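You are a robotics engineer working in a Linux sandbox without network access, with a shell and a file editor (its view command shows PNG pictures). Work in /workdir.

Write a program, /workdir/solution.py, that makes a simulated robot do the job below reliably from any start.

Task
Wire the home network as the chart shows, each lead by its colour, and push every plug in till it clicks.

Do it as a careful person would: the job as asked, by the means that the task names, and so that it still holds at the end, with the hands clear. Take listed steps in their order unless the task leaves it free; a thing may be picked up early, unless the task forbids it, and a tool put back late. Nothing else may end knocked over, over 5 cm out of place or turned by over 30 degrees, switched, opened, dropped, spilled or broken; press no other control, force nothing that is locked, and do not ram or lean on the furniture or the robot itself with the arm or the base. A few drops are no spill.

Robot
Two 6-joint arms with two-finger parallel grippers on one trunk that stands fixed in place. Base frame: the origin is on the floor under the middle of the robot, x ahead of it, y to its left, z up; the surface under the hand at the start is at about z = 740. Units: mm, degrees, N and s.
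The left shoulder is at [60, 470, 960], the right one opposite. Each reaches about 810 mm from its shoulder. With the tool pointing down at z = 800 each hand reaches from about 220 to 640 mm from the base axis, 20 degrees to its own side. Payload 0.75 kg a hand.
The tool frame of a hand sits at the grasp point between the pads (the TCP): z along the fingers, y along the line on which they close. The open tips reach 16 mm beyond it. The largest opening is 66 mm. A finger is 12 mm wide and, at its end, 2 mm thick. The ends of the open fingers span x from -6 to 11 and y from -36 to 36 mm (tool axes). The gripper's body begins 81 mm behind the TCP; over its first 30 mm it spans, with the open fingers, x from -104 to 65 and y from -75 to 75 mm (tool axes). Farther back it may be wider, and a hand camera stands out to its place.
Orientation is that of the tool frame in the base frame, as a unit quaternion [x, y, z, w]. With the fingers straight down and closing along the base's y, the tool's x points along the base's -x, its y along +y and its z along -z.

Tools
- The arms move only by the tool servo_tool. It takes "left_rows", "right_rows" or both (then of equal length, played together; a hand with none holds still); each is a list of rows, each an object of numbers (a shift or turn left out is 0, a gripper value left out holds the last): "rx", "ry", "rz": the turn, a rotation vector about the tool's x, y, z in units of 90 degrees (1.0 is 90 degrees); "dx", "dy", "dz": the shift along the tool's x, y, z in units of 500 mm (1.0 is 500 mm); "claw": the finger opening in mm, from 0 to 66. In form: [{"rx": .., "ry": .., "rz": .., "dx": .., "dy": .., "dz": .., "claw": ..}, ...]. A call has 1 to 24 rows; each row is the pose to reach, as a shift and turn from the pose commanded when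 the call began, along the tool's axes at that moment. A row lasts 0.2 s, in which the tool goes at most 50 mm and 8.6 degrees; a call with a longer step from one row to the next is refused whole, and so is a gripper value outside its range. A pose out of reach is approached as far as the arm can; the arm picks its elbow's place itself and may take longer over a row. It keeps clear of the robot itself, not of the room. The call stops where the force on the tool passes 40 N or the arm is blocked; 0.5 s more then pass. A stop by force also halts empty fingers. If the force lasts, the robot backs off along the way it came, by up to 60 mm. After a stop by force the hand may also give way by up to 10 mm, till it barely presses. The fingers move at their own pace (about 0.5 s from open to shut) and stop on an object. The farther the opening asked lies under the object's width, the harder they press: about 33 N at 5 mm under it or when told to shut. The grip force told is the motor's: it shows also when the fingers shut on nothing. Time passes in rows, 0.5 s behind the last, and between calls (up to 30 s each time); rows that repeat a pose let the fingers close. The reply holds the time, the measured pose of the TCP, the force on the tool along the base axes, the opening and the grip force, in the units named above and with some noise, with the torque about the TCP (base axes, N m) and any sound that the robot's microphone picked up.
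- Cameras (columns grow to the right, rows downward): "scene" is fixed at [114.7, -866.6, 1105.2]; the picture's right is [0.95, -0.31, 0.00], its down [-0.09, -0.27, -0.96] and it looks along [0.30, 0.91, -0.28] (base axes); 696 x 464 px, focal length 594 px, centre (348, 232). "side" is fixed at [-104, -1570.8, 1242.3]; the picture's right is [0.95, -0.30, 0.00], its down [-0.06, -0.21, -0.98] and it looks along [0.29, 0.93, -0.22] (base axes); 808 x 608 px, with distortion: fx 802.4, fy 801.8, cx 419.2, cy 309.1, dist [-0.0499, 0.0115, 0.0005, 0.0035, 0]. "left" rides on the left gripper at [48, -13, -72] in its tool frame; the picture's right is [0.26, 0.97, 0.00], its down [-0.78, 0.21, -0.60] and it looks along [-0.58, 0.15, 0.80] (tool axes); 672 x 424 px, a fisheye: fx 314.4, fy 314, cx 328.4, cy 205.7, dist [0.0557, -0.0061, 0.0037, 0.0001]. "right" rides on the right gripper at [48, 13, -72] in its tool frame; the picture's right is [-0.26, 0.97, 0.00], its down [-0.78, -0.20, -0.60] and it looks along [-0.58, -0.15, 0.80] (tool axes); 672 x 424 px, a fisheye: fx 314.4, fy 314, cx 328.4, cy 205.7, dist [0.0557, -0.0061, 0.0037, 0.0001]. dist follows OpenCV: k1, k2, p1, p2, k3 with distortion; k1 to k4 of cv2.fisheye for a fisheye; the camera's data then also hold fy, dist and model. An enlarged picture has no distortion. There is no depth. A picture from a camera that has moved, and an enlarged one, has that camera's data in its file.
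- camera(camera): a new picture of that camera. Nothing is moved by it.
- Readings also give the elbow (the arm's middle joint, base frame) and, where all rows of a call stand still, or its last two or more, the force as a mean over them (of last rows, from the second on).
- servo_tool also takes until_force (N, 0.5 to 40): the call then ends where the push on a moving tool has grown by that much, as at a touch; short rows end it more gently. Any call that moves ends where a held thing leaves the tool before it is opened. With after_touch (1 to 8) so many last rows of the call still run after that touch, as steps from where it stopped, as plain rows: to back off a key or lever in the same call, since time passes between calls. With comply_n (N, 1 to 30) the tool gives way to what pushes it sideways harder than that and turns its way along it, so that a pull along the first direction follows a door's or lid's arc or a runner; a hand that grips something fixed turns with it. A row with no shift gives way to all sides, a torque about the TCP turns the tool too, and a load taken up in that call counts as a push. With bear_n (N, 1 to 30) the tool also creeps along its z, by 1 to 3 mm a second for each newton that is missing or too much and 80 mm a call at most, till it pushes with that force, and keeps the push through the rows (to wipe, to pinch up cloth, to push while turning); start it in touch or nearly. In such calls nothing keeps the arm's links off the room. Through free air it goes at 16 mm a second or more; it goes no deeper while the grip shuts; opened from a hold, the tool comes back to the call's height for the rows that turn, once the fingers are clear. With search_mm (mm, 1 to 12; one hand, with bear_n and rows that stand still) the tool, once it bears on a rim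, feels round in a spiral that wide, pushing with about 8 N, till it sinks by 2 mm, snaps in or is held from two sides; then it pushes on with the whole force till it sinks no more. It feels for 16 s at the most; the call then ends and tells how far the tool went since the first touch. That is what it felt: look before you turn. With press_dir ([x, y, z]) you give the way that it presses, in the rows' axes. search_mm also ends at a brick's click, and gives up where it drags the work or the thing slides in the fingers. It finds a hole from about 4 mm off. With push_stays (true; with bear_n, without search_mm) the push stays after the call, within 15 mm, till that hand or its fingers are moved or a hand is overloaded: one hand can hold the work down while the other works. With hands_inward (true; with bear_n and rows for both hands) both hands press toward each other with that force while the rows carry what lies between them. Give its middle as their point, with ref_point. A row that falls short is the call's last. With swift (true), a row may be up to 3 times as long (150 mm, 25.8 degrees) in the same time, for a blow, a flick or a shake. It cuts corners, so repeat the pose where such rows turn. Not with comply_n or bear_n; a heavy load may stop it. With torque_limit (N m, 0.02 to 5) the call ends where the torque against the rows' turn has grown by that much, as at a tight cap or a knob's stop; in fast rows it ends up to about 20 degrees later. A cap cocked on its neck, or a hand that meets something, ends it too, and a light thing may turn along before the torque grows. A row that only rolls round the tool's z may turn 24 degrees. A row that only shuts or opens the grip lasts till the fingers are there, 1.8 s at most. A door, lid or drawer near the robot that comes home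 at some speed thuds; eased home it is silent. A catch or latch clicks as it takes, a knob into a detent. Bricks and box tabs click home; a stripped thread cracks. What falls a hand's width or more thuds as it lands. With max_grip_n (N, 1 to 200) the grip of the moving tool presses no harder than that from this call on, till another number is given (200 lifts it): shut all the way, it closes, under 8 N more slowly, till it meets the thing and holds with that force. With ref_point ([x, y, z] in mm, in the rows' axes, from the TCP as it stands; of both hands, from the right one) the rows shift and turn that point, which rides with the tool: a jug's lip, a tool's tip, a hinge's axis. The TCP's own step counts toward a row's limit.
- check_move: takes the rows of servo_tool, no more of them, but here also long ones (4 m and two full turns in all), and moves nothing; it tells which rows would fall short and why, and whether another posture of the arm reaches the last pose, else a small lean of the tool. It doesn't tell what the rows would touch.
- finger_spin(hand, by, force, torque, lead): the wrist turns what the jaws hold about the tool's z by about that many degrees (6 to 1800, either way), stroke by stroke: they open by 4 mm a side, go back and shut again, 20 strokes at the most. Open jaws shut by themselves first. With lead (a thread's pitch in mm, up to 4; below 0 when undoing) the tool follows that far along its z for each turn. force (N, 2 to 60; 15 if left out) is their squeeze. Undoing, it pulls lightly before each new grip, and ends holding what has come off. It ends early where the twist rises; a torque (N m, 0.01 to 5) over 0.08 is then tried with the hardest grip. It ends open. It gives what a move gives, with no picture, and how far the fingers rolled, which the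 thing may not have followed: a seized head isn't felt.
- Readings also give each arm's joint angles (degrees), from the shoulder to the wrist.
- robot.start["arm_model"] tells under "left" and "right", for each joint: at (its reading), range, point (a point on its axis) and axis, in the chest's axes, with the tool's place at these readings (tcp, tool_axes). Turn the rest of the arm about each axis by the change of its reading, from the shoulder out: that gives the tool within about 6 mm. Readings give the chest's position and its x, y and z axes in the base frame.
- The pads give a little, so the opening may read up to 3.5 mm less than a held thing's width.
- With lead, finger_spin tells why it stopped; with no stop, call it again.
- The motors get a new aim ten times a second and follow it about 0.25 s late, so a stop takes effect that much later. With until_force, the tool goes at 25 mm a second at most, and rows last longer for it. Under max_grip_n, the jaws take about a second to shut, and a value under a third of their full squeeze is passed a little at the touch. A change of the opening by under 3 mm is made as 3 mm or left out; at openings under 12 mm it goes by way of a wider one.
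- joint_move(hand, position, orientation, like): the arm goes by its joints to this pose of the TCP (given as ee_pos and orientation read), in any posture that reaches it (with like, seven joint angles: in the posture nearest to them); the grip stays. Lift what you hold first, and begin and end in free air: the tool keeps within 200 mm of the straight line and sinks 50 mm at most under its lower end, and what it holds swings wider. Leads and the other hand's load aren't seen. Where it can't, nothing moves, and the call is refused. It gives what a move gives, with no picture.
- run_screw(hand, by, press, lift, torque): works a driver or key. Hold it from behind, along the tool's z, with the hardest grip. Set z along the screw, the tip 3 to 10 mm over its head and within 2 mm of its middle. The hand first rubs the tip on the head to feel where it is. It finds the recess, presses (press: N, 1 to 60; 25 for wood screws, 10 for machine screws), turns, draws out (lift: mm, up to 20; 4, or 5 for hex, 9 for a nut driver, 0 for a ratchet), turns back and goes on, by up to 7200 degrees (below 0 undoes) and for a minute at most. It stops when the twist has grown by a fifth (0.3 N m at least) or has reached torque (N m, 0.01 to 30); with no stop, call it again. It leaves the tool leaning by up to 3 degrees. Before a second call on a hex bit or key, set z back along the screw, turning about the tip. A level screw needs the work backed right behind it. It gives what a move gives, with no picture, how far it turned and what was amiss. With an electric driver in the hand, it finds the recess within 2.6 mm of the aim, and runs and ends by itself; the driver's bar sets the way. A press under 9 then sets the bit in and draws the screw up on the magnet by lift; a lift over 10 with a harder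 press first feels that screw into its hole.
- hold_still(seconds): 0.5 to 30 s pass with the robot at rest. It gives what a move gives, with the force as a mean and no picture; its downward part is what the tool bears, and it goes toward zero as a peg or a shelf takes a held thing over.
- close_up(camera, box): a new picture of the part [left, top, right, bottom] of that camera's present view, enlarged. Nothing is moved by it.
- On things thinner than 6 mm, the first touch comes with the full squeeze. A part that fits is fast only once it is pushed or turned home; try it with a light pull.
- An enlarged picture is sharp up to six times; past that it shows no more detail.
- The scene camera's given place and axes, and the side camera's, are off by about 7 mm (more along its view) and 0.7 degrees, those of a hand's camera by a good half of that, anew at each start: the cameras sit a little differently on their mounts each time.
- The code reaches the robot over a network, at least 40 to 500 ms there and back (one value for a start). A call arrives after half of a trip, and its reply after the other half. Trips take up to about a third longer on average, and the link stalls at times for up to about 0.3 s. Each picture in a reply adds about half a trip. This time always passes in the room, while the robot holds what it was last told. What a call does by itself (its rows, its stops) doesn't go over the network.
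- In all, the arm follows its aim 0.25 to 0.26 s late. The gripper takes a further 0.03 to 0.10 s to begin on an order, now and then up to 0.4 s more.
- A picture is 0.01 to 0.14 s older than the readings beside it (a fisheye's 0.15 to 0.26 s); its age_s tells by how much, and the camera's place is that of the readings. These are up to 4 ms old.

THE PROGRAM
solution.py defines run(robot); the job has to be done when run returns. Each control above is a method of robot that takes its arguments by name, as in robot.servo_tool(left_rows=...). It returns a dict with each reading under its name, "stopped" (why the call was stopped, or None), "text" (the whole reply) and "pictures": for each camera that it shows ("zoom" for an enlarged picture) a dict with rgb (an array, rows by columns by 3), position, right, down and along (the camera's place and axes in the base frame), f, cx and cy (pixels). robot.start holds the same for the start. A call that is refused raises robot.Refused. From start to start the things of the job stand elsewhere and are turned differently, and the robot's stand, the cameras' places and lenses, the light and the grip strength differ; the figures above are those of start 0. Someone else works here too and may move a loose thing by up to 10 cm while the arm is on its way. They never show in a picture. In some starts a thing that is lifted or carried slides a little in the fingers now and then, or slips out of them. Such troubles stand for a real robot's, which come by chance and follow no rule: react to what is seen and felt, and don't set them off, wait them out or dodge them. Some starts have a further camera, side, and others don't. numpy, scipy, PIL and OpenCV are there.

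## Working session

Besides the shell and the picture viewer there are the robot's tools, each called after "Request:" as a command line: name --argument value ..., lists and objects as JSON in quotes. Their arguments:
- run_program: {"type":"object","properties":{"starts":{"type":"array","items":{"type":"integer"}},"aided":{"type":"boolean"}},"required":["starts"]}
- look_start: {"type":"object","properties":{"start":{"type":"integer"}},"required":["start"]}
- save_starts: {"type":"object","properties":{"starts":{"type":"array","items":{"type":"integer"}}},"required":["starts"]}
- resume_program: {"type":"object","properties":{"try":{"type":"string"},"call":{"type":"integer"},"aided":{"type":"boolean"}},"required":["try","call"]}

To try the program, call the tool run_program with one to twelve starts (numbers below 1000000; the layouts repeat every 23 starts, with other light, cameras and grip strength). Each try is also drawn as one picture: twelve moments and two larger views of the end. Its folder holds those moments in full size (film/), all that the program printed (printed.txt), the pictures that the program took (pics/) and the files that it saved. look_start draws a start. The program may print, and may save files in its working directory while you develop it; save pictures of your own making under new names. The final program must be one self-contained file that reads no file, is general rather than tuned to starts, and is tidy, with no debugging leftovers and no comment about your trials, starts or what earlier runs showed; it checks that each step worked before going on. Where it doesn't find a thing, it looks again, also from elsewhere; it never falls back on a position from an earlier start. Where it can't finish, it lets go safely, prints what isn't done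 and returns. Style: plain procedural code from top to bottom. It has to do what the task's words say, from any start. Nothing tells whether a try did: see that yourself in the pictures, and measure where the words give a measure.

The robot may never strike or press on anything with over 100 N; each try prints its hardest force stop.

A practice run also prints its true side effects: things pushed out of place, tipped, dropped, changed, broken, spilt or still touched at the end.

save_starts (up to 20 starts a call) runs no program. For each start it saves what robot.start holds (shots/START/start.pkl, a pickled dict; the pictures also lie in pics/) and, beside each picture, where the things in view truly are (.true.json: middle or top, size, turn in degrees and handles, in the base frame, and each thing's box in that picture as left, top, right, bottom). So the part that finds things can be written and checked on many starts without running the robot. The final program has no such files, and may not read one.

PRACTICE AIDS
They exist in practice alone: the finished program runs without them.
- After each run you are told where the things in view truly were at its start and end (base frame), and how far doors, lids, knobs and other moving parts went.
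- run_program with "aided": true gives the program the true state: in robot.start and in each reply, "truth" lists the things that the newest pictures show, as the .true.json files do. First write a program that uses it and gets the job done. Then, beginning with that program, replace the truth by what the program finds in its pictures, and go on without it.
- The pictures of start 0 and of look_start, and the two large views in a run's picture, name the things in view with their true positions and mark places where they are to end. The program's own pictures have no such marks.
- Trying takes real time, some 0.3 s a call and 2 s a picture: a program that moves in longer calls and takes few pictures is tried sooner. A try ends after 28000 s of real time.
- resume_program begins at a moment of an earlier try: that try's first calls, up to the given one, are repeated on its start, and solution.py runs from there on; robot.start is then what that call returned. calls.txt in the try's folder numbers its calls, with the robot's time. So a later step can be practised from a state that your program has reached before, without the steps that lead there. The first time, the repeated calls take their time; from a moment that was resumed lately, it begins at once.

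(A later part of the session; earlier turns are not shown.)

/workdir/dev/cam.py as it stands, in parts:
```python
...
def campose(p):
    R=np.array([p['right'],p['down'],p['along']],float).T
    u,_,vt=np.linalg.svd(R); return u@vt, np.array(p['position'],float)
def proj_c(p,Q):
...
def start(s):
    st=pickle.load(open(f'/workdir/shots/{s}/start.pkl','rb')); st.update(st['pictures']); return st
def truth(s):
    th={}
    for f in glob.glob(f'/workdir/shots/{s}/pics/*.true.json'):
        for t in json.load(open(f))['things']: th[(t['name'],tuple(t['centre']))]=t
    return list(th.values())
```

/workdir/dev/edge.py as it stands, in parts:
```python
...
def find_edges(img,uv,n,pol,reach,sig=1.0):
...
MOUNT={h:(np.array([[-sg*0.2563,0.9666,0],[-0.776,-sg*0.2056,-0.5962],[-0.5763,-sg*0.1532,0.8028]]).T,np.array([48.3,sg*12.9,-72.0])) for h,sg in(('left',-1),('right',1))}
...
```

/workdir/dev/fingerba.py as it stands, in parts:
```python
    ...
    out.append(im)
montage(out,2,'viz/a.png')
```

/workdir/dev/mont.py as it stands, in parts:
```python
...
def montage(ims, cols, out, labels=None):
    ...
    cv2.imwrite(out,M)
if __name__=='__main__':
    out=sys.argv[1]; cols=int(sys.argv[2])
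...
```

```bash
cd /workdir; cat > dev/row.py <<'E'
from edge import *
FING=[((9.7,4.39,11),(16.85,20.2,-25),16,1),((6.4,-0.07,16.2),(1.4,-0.07,16.2),5,-1),((-3.5,0.61,9),(-21.55,5.66,-40),16,-1)]
def finger_model(e,p,h,gap):
    R,t=MOUNT[h]; R=R@Rot.from_rotvec(e[3:],degrees=True).as_matrix(); t=t+e[:3]
    o=[];n=[]
    for side in(-1,1):
        for a,b,k,sg in FING:
            P=np.linspace(a,b,k); P[:,1]=side*(P[:,1]+gap/2); T=P[-1]-P[0]; T/=np.linalg.norm(T)
            uv=proj_c(p,(P-t)@R); d=proj_c(p,(P+T*.5-t)@R)-uv; d/=np.linalg.norm(d,axis=1,keepdims=True)
            o.append(uv); n.append(np.c_[d[:,1],-d[:,0]]*sg*side)
    return np.vstack(o),np.vstack(n)
def gn(res,x,n=6,eps=1e-3):
    for _ in range(n):
        r=res(x); J=np.array([(res(x+eps*e)-r)/eps for e in np.eye(len(x))]).T
        dx=np.linalg.solve(J.T@J+1e-6*np.eye(len(x)),J.T@r); x=x-dx
        if abs(dx).max()<1e-2: break
    return x
def rob(d): return np.sign(d)*np.sqrt(np.log1p(d*d))
def calib(p,h,gap):
    img=np.log(cv2.cvtColor(p['rgb'],cv2.COLOR_RGB2GRAY).astype(np.float32)+40)*100; e=np.zeros(6)
    for reach in(30,15,6,3,2):
        uv,n=finger_model(e,p,h,gap); off,st=find_edges(img,uv,n,np.ones(len(uv)),reach); q=uv+n*off[:,None]; w=(st>8)*1.; sc=max(reach/6,.3)
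        for _ in range(4):
            d=((finger_model(e,p,h,gap)[0]-q)*n).sum(1)/sc; ww=w/np.sqrt(1+d*d)
            e=gn(lambda e:np.r_[((finger_model(e,p,h,gap)[0]-q)*n).sum(1)*ww/sc,e/[3,3,4,.3,.3,.3]],e,1)
    return e
def fmask(p,h,gap,e,grow=3):
    R,t=MOUNT[h]; R=R@Rot.from_rotvec(e[3:],degrees=True).as_matrix(); t=t+e[:3]
    m=np.zeros(p['rgb'].shape[:2],np.uint8)
    parts=[[(8.7,0,16.3),(8.7,2.2,16.3),(-0.9,0,16.3),(-0.9,2.2,16.3),(-29,7.6,-60),(19,4,-38),(19.5,26,-38),(-29,30,-60)],
           [(19,3,-38),(19,30,-38),(26,5,-47),(26,32,-47),(27,32,-57),(27,6,-57),(22,32,-72),(20,6,-72),(-29,7.6,-60),(-29,8,-72),(-29,32,-72)]]
    for side in(-1,1):
        for part in parts:
            P=np.array(part,float); P[:,1]=side*(P[:,1]+gap/2)
            Q=(P-t)@R
            d=Q/np.linalg.norm(Q,axis=1,keepdims=True); c=d.mean(0); c/=np.linalg.norm(c)
            e1=np.cross(c,[0,1,0]); e1/=np.linalg.norm(e1); e2=np.cross(c,e1)
            hull=cv2.convexHull((np.c_[d@e1,d@e2]/(d@c)[:,None]).astype(np.float32),returnPoints=False)[:,0]
            H=Q[hull]; f=np.linspace(0,1,12)[:,None,None]
            ring=(H*(1-f)+np.roll(H,-1,0)*f).transpose(1,0,2).reshape(-1,3)
            if p.get('model')!='fisheye': ring[:,2]=np.maximum(ring[:,2],2)
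            cv2.fillPoly(m,[np.clip(proj_c(p,ring),-20000,20000).astype(np.int32)],1)
    g=int(grow*p['f']/314)
    if g>0: m=cv2.dilate(m,cv2.getStructuringElement(cv2.MORPH_ELLIPSE,(2*g+1,2*g+1)))
    if p.get('model')=='fisheye':
        yy,xx=np.mgrid[:m.shape[0],:m.shape[1]]; m[np.hypot(xx-p['cx'],yy-p['cy'])>372]=1
    return m>0
SY=np.array([240.3,180.6,75,25,-25,-75,-180.1,-286.2,-388.3]); SZ=32.
DARK=np.array([0,0,1,1,1,1,1,0,0])
def candidates(p,pose,mask,span=560):
    R,t=pose
    y=np.arange(span,-span,-1.); z=np.arange(150,-80,-1.)
    g=np.stack(np.broadcast_arrays(0.,y[None],z[:,None]),-1)
    uv=proj_c(p,(g-t)@R).astype(np.float32)
    gray=cv2.cvtColor(p['rgb'],cv2.COLOR_RGB2GRAY).astype(np.float32)
    if p['f']>400: gray=cv2.GaussianBlur(gray,(0,0),1.2)
    im=np.log(cv2.remap(gray,uv[...,0],uv[...,1],cv2.INTER_LINEAR)+25)
    ok=cv2.remap((~mask).astype(np.uint8),uv[...,0],uv[...,1],cv2.INTER_NEAREST)
    def box(w,h,dx=0,dz=0): return np.roll(cv2.blur(im,(w,h)),(-dz,-dx),(0,1))
    hole=box(9,5)
    ring=np.array([box(3,9,-9),box(3,9,9),box(13,3,0,-7),box(13,3,0,7)])
    sc=ring.min(0)-hole-0.5*(ring.max(0)-ring.min(0))
    pin=box(3,3); r2=np.array([box(5,9,-7),box(5,9,7),box(9,3,0,-6),box(9,3,0,6)])
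    sc2=r2.min(0)-pin-1.0*(r2.max(0)-r2.min(0))
    sc=np.maximum(sc,sc2)*cv2.erode(ok,np.ones((15,19),np.uint8),borderValue=0)
    pk=(sc==cv2.dilate(sc,np.ones((15,15),np.uint8)))&(sc>0.12)
    i,j=np.nonzero(pk); o=np.argsort(-sc[i,j])[:14]; i,j=i[o],j[o]
    body=np.minimum(box(3,9,-15),box(3,9,15))[i,j]-ring.mean(0)[i,j]
    return np.c_[y[j],z[i]],uv[i,j],sc[i,j],body,im
def apply(pose,x):
    R,t=pose; return Rot.from_rotvec(x[3:],degrees=True).as_matrix()@R,t+x[:3]
def coarse(p,pose,mask,sig):
    yz,uv,sc,body,im=candidates(p,pose,mask)
    S=np.c_[0*SY,SY,0*SY+SZ]
    def pr(x): R,t=apply(pose,x); return proj_c(p,(S-t)@R)
    f=p['f']/314
    best=(0,np.zeros(6),[])
    fit=(body[:,None]<-0.15)==DARK[None]
    u0=pr(np.zeros(6)); J=np.stack([(pr(e*.1)-u0)/.1 for e in np.eye(6)],-1)*sig
    hyps=[]
    for a in range(len(uv)):
        for i in range(9):
            if not fit[a,i] or abs(yz[a,0]-SY[i])>3*sig[1]+70 or abs(yz[a,1]-SZ)>75: continue
            pairs=[(a,i)]; x=np.zeros(6); x[1]=(SY[i]-yz[a,0])*(sig[1]>30)
            while True:
                A=[k for k,_ in pairs]; I=[k for _,k in pairs]
                res=lambda x:np.r_[((pr(x)[I]-uv[A])/(1.5*f)).ravel(),x/sig]
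                x=gn(res,x,3); r=res(x); u=pr(x)
                Jx=np.stack([(pr(x+e*.01)-u)/.01 for e in np.eye(6)],-1)
                H=np.diag(1/sig**2)+np.einsum('kia,kib->ab',Jx[I],Jx[I])/(1.5*f)**2
                C=Jx@np.linalg.inv(H)@Jx.transpose(0,2,1)+np.eye(2)*(2*f)**2
                d=uv[:,None]-u[None]; m=np.einsum('aki,kij,akj->ak',d,np.linalg.inv(C),d)
                m[~fit]=99; m[A]=99; m[:,I]=99
                if m.min()>9: break
                pairs.append(np.unravel_index(m.argmin(),m.shape))
            s=sum(min(sc[k],.5)*20+4 for k,_ in pairs)-r@r
            if s>best[0]: best=(s,x,pairs)
    return best
E
cat > dev/t_coarse.py <<'E'
import sys,time; sys.path.insert(0,'dev')
from row import *; from mont import *
data=[];out=[]
for st,run in [(0,'004'),(1,'005'),(3,'005'),(6,'005'),(11,'005'),(16,'005'),(20,'005')]:
    L=pickle.load(open(f'runs/{run}_start{st}/log.pkl','rb')); s0=start(st)
    E={h:calib(s0[h],h,66) for h in('left','right')}
    y0=[t for t in truth(st) if t['name']=='white lead'][0]['corners']; y0=max(y0,key=lambda c:c[0]); 
    O=np.array([y0[0]+10,y0[1]-365,740.])
    prev=None
    for i,p in enumerate(L):
        h=p['cam']
        if h=='scene' or p['tag']=='finger': continue
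        R,t=campose(p); pose=(R,t-O); m=fmask(p,h,66,E[h])
        if p['zoom'] is None:
            t0=time.time(); s,x,pairs=coarse(p,pose,m,np.array([10,15,10,3,3,3.]))
            print(st,i,h,round(s),len(pairs),x,round(time.time()-t0,2))
        data.append(dict(p=p,mask=m,pose=apply(pose,x),st=st,i=i,n=len(pairs),O=O,E=E[h]))
pickle.dump(data,open('dev/rowdata.pkl','wb'))
E
python3 dev/t_coarse.py | awk 'NR<60 || $5<2'
```

```text
0 0 right 26 2 [ 8.82 -3.74 -0.12 -2.61 -1.25 -1.22] 0.04
0 2 right 26 2 [ 8.76 -2.35 -0.05 -2.92 -1.23 -1.44] 0.04
0 4 right 13 1 [ 1.63 -8.06  4.06 -0.44 -1.04 -0.75] 0.03
0 6 right 40 4 [15.85 -8.06 -2.46 -2.18 -0.98 -0.06] 0.05
0 8 right 52 4 [15.51 -8.35 -3.36 -2.34 -0.99  0.14] 0.05
0 10 right 52 4 [16.45 -8.66 -3.38 -2.27 -0.78  0.23] 0.05
0 12 right 66 5 [16.08 -8.24 -4.56 -2.3  -1.    0.23] 0.07
0 14 right 52 4 [15.98 -8.   -4.23 -2.36 -1.04  0.19] 0.07
0 16 right 93 7 [14.51 -8.56 -4.62 -2.42 -1.46  0.27] 0.11
0 18 right 26 2 [ 6.33 -7.64 -2.13 -1.78 -1.12  0.54] 0.04
0 20 right 40 3 [ 6.08 -7.58 -3.21 -1.72 -0.91  1.13] 0.05
0 22 left 51 4 [14.82 -4.25 -8.68 -2.17  0.69  3.3 ] 0.07
0 24 left 37 3 [15.31 -4.52 -8.34 -2.41  0.29  3.31] 0.05
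0 26 left 36 3 [16.57 -3.62 -7.59 -3.13 -0.03  3.43] 0.06
0 28 left 37 3 [13.69 -5.16 -6.8  -2.43  0.21  4.11] 0.06
0 30 left 23 2 [-10.93  -0.21   3.04  -1.63   0.46  -1.66] 0.05
0 32 left 23 2 [12.68 -6.3  -5.4  -2.24 -0.15  4.44] 0.04
0 34 left 79 6 [12.71 -5.6  -8.19 -2.19  0.64  3.74] 0.1
0 36 left 54 4 [ 5.39  2.84 -5.72 -2.62  0.44  2.27] 0.06
1 4 right 26 2 [ 4.63 -3.56 -0.5  -2.59 -1.22  1.82] 0.04
1 5 right 81 6 [10.63 -4.17 -3.03 -3.07 -1.49  1.72] 0.09
1 6 right 81 6 [ 5.54 -3.09 -1.42 -3.75 -0.83  1.57] 0.11
1 7 right 39 3 [11.09 -3.17 -2.16 -3.28 -0.95  1.9 ] 0.05
1 8 right 25 2 [11.93 -6.94 -0.73 -2.67 -1.48  2.03] 0.04
1 9 right 94 7 [13.44 -4.09 -1.02 -3.18 -1.22  1.58] 0.09
1 10 right 52 4 [13.78 -3.82 -1.3  -3.33 -0.9   1.56] 0.06
1 11 right 52 4 [12.5  -4.67 -1.53 -3.36 -0.91  1.92] 0.05
1 12 right 21 2 [-3.01  3.13  3.76  4.07 -1.09 -1.48] 0.03
1 17 left 54 4 [ 8.08 -3.41 -1.15  1.2  -2.01  2.33] 0.07
1 18 left 54 4 [ 8.16 -4.14  0.29  0.31 -2.26  2.49] 0.06
1 19 left 41 3 [ 4.7  -2.8   0.69  0.71 -1.52  2.32] 0.05
1 20 left 25 2 [12.32 -6.48  1.6   0.52 -2.25  1.12] 0.03
1 21 left 14 1 [ 1.83  2.92  3.31 -0.01 -1.29  0.51] 0.03
1 22 left 54 4 [10.59 -5.75  1.63 -0.31 -1.82  1.85] 0.06
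1 23 left 40 3 [ 9.14 -5.6   2.35 -0.35 -1.43  1.8 ] 0.05
1 24 left 26 2 [10.72 -5.21  0.88 -0.16 -1.28  1.45] 0.05
1 25 left 27 2 [ 7.75  1.31  2.41  0.05 -1.65  0.16] 0.04
3 4 right 55 4 [ 1.02 -6.55 -1.36  0.92  0.27 -0.84] 0.07
3 5 right 55 4 [ 3.45 -7.5  -3.68  0.11  0.68 -0.91] 0.06
3 6 right 55 4 [ 0.72 -7.56 -0.4   0.82 -0.01 -1.68] 0.08
3 7 right 27 2 [ 4.15 -9.8  -1.23  0.01 -0.22 -2.17] 0.05
3 8 right 27 2 [  4.99 -11.93   0.06   0.45  -0.73  -1.82] 0.04
3 9 right 37 3 [  8.02 -10.08  -3.69  -0.47   0.34  -1.45] 0.05
3 10 right 54 4 [ 8.46 -9.81 -2.24 -0.04 -0.27 -1.9 ] 0.07
3 11 right 13 1 [ -0.15 -10.05   2.44  -0.62  -0.51  -0.97] 0.03
3 12 right 13 1 [-0.88 -8.81  0.61 -0.46 -0.14 -1.53] 0.03
3 17 left 41 3 [ 5.92  0.28 -3.99 -1.01 -0.1   2.47] 0.04
3 18 left 68 5 [ 7.55 -0.09 -4.65 -0.51 -0.    2.49] 0.09
3 19 left 54 4 [ 5.43 -1.56 -2.96 -1.08 -0.15  3.11] 0.06
3 20 left 13 1 [ 2.25  8.09  2.31  0.3  -1.01  1.27] 0.03
3 21 left 26 2 [11.51  3.33 -2.98 -0.63 -0.69  2.61] 0.04
3 22 left 53 4 [13.49  2.45 -4.12 -0.99 -0.14  2.59] 0.07
3 23 left 53 4 [12.62  2.73 -3.05 -1.05 -0.5   2.68] 0.06
3 24 left 25 2 [11.09  3.23 -1.68 -1.3  -0.75  2.93] 0.03
3 25 left 26 2 [ 6.87  9.94 -1.03 -1.18 -0.29  0.98] 0.03
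6 4 right 54 4 [ 9.03  2.72 -1.39 -1.92 -2.19  0.82] 0.07
6 5 right 80 6 [12.31  1.15 -2.44 -1.31 -2.22  1.21] 0.1
6 6 right 55 4 [ 4.34  1.3   1.45 -1.87 -1.75  0.88] 0.06
6 7 right 27 2 [ 7.68  1.68  1.28 -1.85 -1.49  1.2 ] 0.03
6 12 right 14 1 [ 0.96  4.31  2.72  0.09 -1.1   0.74] 0.03
11 7 right 12 1 [ 4.72 -9.01  4.38  0.18 -1.97 -1.99] 0.03
11 8 right 13 1 [ 2.42 -8.42  2.97 -0.32 -1.27 -1.34] 0.03
16 20 left 14 1 [ 2.21  1.58  3.68 -0.42 -1.42  0.52] 0.03
16 24 left 14 1 [ 2.73  2.73  3.84 -0.46 -1.11  0.68] 0.03
16 25 left 14 1 [ 0.28 -0.43  1.06 -0.04 -0.42 -0.06] 0.03
20 21 left 13 1 [ 2.56  7.46  3.68  0.25 -1.53  1.2 ] 0.03
20 23 left 7 1 [ 6.29 13.52  4.78 -0.03 -1.77  2.27] 0.03
20 24 left 13 1 [ 2.85  2.86  5.75  0.24 -1.53  0.22] 0.02
```

```bash
cd /workdir; cat > dev/rowba.py <<'E'
import sys,time; sys.path.insert(0,'dev')
from row import *; from mont import *
names='y0 y1 y3 y4 y6 y7 y8 fw fh hw hh pr j0 j1 m0 m1 r0 r1 b0 b1 p0 p1 d0 d1 top topb topj bot dep depj rad face bx vx vp vw vxj'.split()
g0=dict(y0=240.3,y1=180.6,y3=25,y4=-25,y6=-180.1,y7=-286.2,y8=-388.3,fw=11,fh=9,hw=6.5,hh=4.7,pr=3.2,j0=325,j1=388,m0=146,m1=272,r0=-107,r1=107,b0=-222,b1=-138,p0=-326,p1=-246,d0=-428,d1=-348,top=61,topb=79,topj=57,bot=12,dep=85,depj=85,rad=3,face=0.3,bx=-12,vx=53,vp=6.2,vw=2.4,vxj=53)
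def boxes(g): return np.array([[g['j0'],g['j1'],g['topj'],g['depj']],[g['m0'],g['m1'],g['top'],g['dep']],[g['r0'],g['r1'],g['top'],g['dep']],[g['b0'],g['b1'],g['topb'],g['dep']],[g['p0'],g['p1'],g['top'],g['dep']],[g['d0'],g['d1'],g['top'],g['dep']]])
X,Y,Z=np.eye(3)
def edges(g,c):
    P=[];T=[];N=[];K=[];V=[]
    def add(a,b,n,out,kind,rad=0,vis=True):
        q=np.linspace(a,b,n); t=np.subtract(b,a)/np.linalg.norm(np.subtract(b,a))
        if rad:
            o=np.cross(t,q-c); o/=np.linalg.norm(o,axis=1,keepdims=True); o*=np.sign(o@out)[:,None]; q=q+rad*o
        else: o=np.tile(out,(n,1))
        P.append(q);T.append(np.tile(t,(n,1)));N.append(o);K.extend([kind]*n);V.extend([vis]*n)
    sy=[g['y0'],g['y1'],75,g['y3'],g['y4'],-75,g['y6'],g['y7'],g['y8']]
    for i,y in enumerate(sy):
        for w,h,kind in[(g['fw'],g['fh'],2 if DARK[i] else 1)]+([(g['hw'],g['hh'],0)] if i else []):
            for s in(-1,1):
                add((0,y-w+2,SZ+s*h),(0,y+w-2,SZ+s*h),5,s*Z,kind); add((0,y+s*w,SZ-h+2),(0,y+s*w,SZ+h-2),4,s*Y,kind)
    r=g['rad']; f=g['face']
    for k,(y0,y1,top,dep) in enumerate(boxes(g)):
        m=7; n=int((y1-y0)/12); bot=g['bot']
        add((f+dep-r,y0+m,top-r),(f+dep-r,y1-m,top-r),n,X+Z,3,r,c[2]>top+8)
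        add((f+r,y0+m,bot+r),(f+r,y1-m,bot+r),n,-X-Z,4,r)
        for y,s in((y0,-1),(y1,1)):
            seen=(c[1]-y)*s
            add((f+r,y-s*r,bot+m),(f+r,y-s*r,top-m),5,s*Y-X,3,r,seen<-5)
            add((f+m,y-s*r,top-r),(f+dep-m,y-s*r,top-r),6,s*Y+Z,3,r,(seen<-5)&(c[2]>top+8))
            add((f+dep-r,y-s*r,bot+m),(f+dep-r,y-s*r,top-m),4,s*Y+X,3,r,seen>25)
        if k in(1,4,5):
            yc=(y0+y1)/2; w=(y1-y0)*.25
            add((g['vx']-g['vw']/2,yc-w,top),(g['vx']-g['vw']/2,yc+w,top),5,-X,5,0,c[2]>top+60)
    add((g['bx'],-440,g['bot']),(g['bx'],400,g['bot']),60,-X,6)
    return np.vstack(P),np.vstack(T),np.vstack(N),np.array(K),np.array(V)
def hidden(g,c,P):
    hid=np.zeros(len(P),bool); d=P-c
    for y0,y1,top,dep in boxes(g):
        lo=np.array([2,y0+2,14]); hi=np.array([dep-2,y1-2,top-2])
        a=(lo-c)/d; b=(hi-c)/d; t0=np.minimum(a,b).max(1); t1=np.maximum(a,b).min(1)
        hid|=(t0<t1)&(t0<0.97)
    return hid
POL=np.array([1,1,-1,0,0,1,0]); WT=np.array([1,.7,1,.6,.3,.3,.0])
if __name__=='__main__':
    data=pickle.load(open('dev/rowdata.pkl','rb'))
    good=[]
    for d in data:
        if d['n']>=3: good.append(d)
    data=good; print(len(data))
    g=dict(g0)
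    for d in data: d['img']=np.log(d['p']['rgb'].astype(np.float32)+30)*100
    def uvs(g,d,x):
        R,t=apply(d['pose'],x); P=edges(g,t)[0]; return proj_c(d['p'],(P-t)@R)
    for it,reach in enumerate([5,5,4,3,3,2,2,2]):
        H=np.zeros((len(names),)*2); B=np.zeros(len(names)); store=[]; allr=[]
        for d in data:
            p=d['p']; R,t=d['pose']; P,T,N,K,V=edges(g,t); uv=proj_c(p,(P-t)@R)
            tt=proj_c(p,(P+T*.2-t)@R)-uv; tt/=np.linalg.norm(tt,axis=1,keepdims=True); n=np.c_[tt[:,1],-tt[:,0]]
            on=((proj_c(p,(P+N*.2-t)@R)-uv)*n).sum(1)/.2; n*=np.sign(on)[:,None]
            hh,ww=d['mask'].shape; iu=np.round(uv).astype(int); ok=V&(iu[:,0]>4)&(iu[:,0]<ww-5)&(iu[:,1]>4)&(iu[:,1]<hh-5)&(((P-t)@R)[:,2]>10)
            ok[ok]&=~d['mask'][iu[ok,1],iu[ok,0]]; ok&=~hidden(g,t,P); ok&=(abs(on)>0.75)|(K>2)&(K!=5)
            off,st=find_edges(d['img'],uv,n,POL[K],reach*p['f']/314,0.8)
            w=ok*WT[K]*np.clip(st/8,0,1)*(st>2); q=uv+n*off[:,None]
            sc=np.where(K>2,max(.5,reach/4),max(.3,reach/6)); w=w/np.sqrt(1+(off/sc)**2)/sc*(3 if p['zoom'] else 1)**.5
            res=lambda g,x:((uvs(g,d,x)-q)*n).sum(1)*w
            r=res(g,np.zeros(6)); Jx=np.array([(res(g,e*1e-3)-r)/1e-3 for e in np.eye(6)]).T
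            Jg=np.array([(res({**g,k:g[k]+1e-3},np.zeros(6))-r)/1e-3 for k in names]).T if it>0 else np.zeros((len(r),len(names)))
            A=np.linalg.inv(Jx.T@Jx+np.diag(1/np.array([5,5,5,1,1,1.])**2)); 
            H+=Jg.T@Jg-Jg.T@Jx@A@Jx.T@Jg; B+=Jg.T@r-Jg.T@Jx@A@Jx.T@r; store.append((A,Jx,Jg,r)); d['dbg']=(uv,n,off,ok&(st>2),K)
            allr.append(np.c_[K,off/abs(on)][ok&(st>2)])
        dg=-np.linalg.solve(H+np.eye(len(names))*.5,B)
        for k,v in zip(names,dg): g[k]+=v
        for d,(A,Jx,Jg,r) in zip(data,store): d['pose']=apply(d['pose'],-A@Jx.T@(r+Jg@dg))
        allr=np.vstack(allr); print(reach,[round(float(np.median(abs(allr[allr[:,0]==k,1]))),2) for k in range(7)])
    print({k:round(float(v),2) for k,v in g.items()})
    pickle.dump((g,[{k:v for k,v in d.items() if k!='img'} for d in data]),open('dev/rowba.pkl','wb'))
    out=[]
    for d in [data[i] for i in(3,10,15,24)]:
        im=cv2.resize(d['p']['rgb'][:,:,::-1],None,fx=1.5,fy=1.5)[:700].copy(); uv,n,off,ok,K=d['dbg']
        for u,v,o in zip(uv[ok],n[ok],off[ok]): cv2.circle(im,tuple(((u+.5)*1.5*8-4).astype(int)),8,(0,255,0) if abs(o)<.6 else (0,0,255),-1,cv2.LINE_AA,3)
        out.append(im)
    montage(out,2,'viz/a.png')
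E
time python3 dev/rowba.py
```

```text
90
5 [0.42, 0.55, 0.41, 1.21, 0.56, 3.16, 5.73]Traceback (most recent call last):
  File "/workdir/dev/rowba.py", line 66, in <module>
    Jg=np.array([(res({**g,k:g[k]+1e-3},np.zeros(6))-r)/1e-3 for k in names]).T if it>0 else np.zeros((len(r),len(names)))
                  ~~~^^^^^^^^^^^^^^^^^^^^^^^^^^^^^^^
  File "/workdir/dev/rowba.py", line 64, in <lambda>
    res=lambda g,x:((uvs(g,d,x)-q)*n).sum(1)*w
                     ~~~~~~~~~~^~
ValueError: operands could not be broadcast together with shapes (661,2) (663,2) 

real	0m4.124s
user	0m7.431s
sys	0m0.230s
```

View /workdir/viz/a.png

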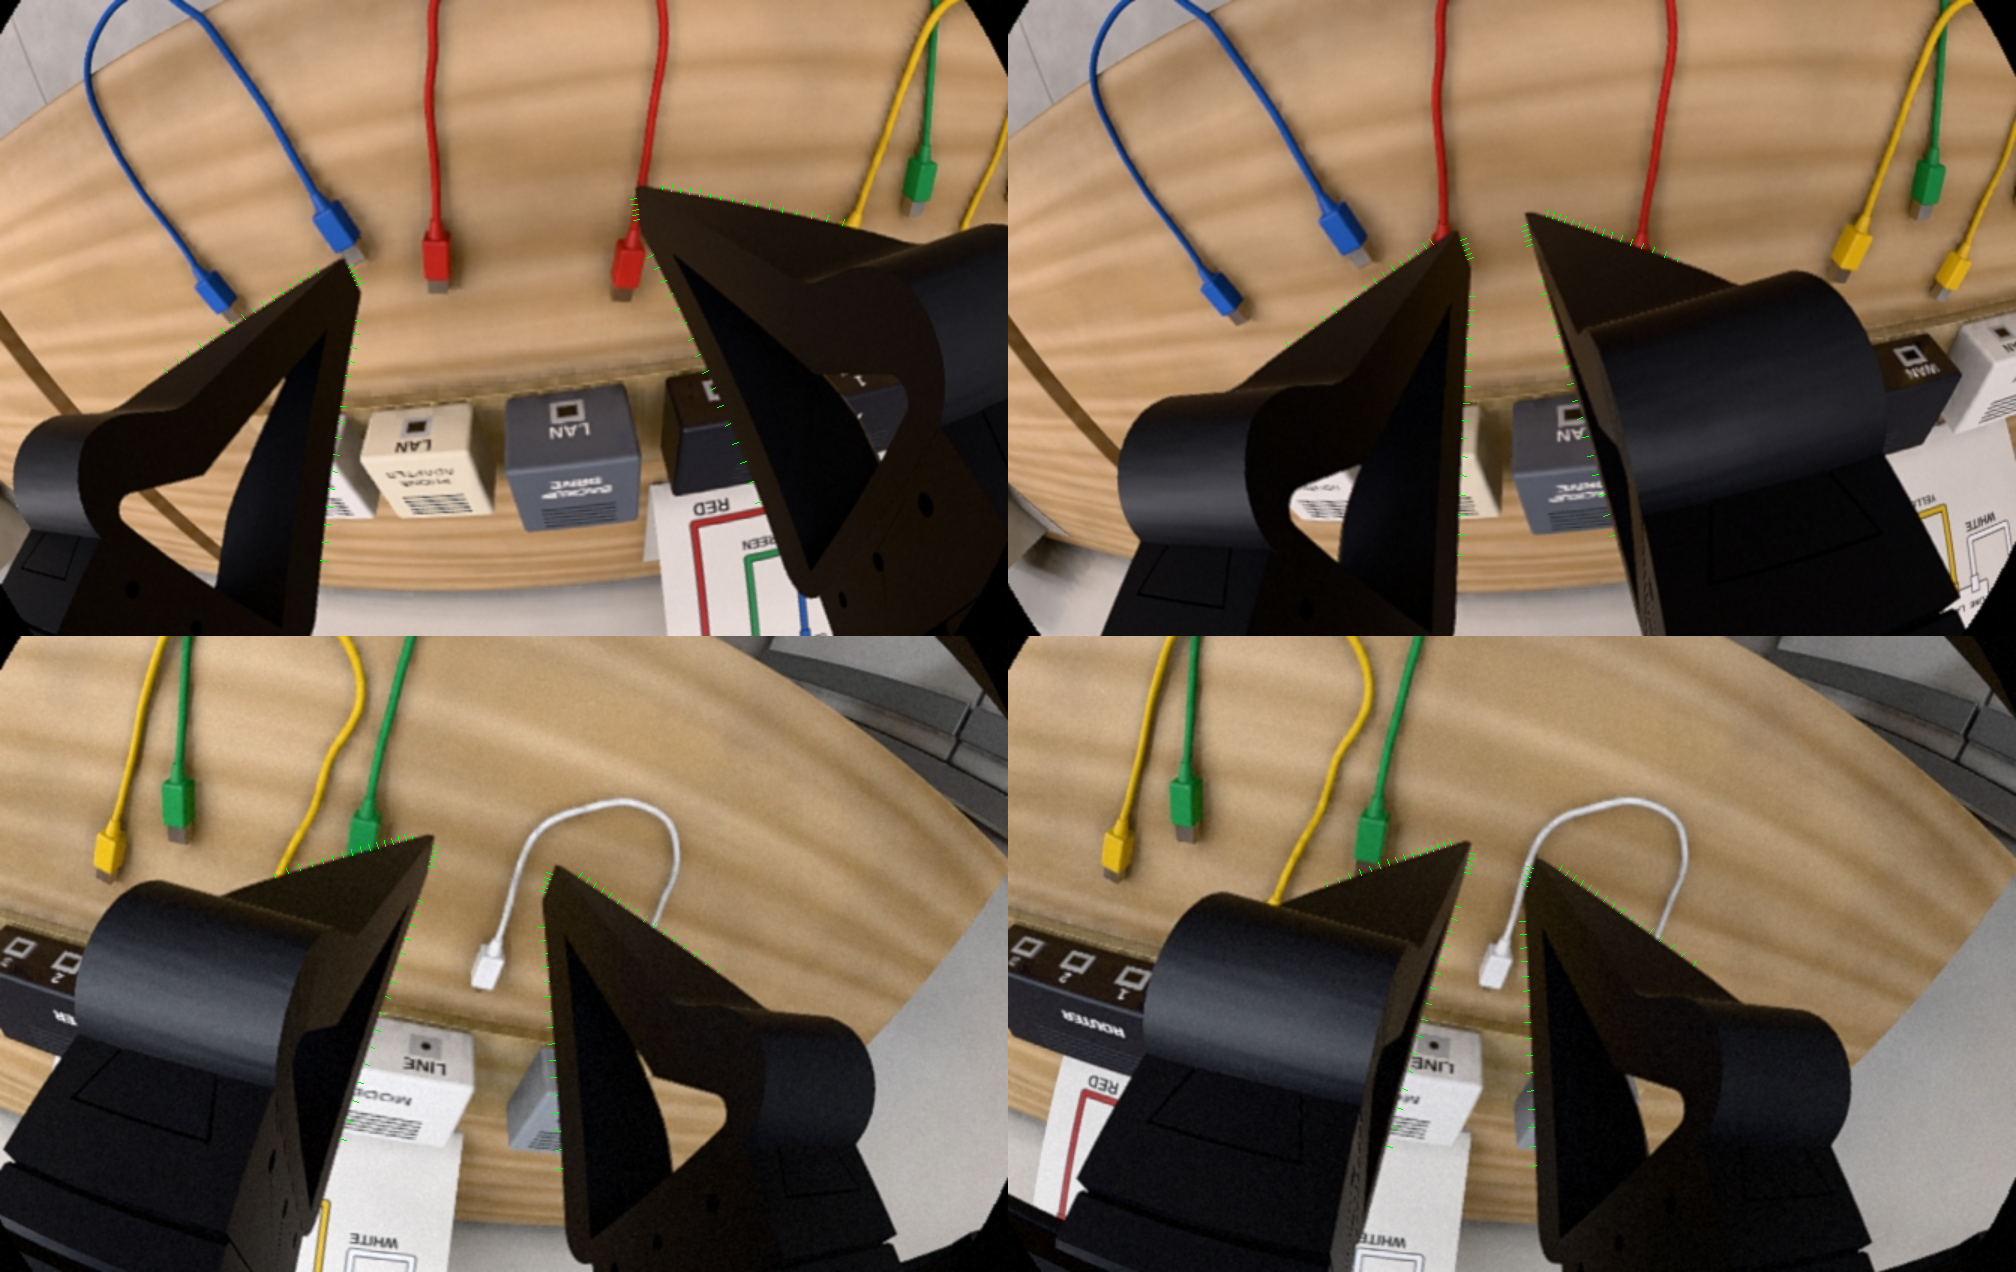

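```bash
cd /workdir; sed -i 's/n=int((y1-y0)\/12)/n=[5,10,16,7,7,7][k]/; s/\[5,5,4,3,3,2,2,2\]/[5,5,5,4,4,3,3,2,2,2,2,2]/' dev/rowba.py; time python3 dev/rowba.py
```

```text
90
5 [0.42, 0.55, 0.41, 1.21, 0.57, 3.16, 5.73]
5 [0.38, 0.36, 0.34, 0.9, 0.46, 2.3, 5.81]
5 [0.14, 0.37, 0.15, 0.42, 0.45, 1.83, 5.81]
4 [0.13, 0.34, 0.14, 0.33, 0.43, 1.9, 5.34]
4 [0.13, 0.34, 0.13, 0.3, 0.42, 1.66, 5.29]
3 [0.13, 0.29, 0.13, 0.28, 0.41, 1.08, 2.92]
3 [0.13, 0.29, 0.13, 0.27, 0.41, 0.57, 2.94]
2 [0.13, 0.28, 0.13, 0.24, 0.39, 0.36, 1.3]
2 [0.13, 0.28, 0.13, 0.23, 0.4, 0.25, 1.29]
2 [0.13, 0.28, 0.13, 0.22, 0.4, 0.19, 1.27]
2 [0.13, 0.28, 0.13, 0.22, 0.4, 0.18, 1.27]
2 [0.13, 0.28, 0.13, 0.22, 0.41, 0.2, 1.27]
{'y0': 240.13, 'y1': 180.15, 'y3': 25.1, 'y4': -24.88, 'y6': -180.34, 'y7': -286.34, 'y8': -387.75, 'fw': 11.31, 'fh': 9.29, 'hw': 6.31, 'hh': 4.28, 'pr': 3.2, 'j0': 326.02, 'j1': 393.96, 'm0': 144.88, 'm1': 275.25, 'r0': -109.76, 'r1': 109.45, 'b0': -223.07, 'b1': -137.88, 'p0': -326.84, 'p1': -246.48, 'd0': -428.21, 'd1': -347.47, 'top': 60.48, 'topb': 75.88, 'topj': 54.11, 'bot': 11.46, 'dep': 84.21, 'depj': 84.36, 'rad': 3.2, 'face': 0.66, 'bx': -12.0, 'vx': 54.23, 'vp': 6.2, 'vw': 1.78, 'vxj': 53.0}
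real	3m6.253s
user	4m41.890s
sys	0m0.642s
```

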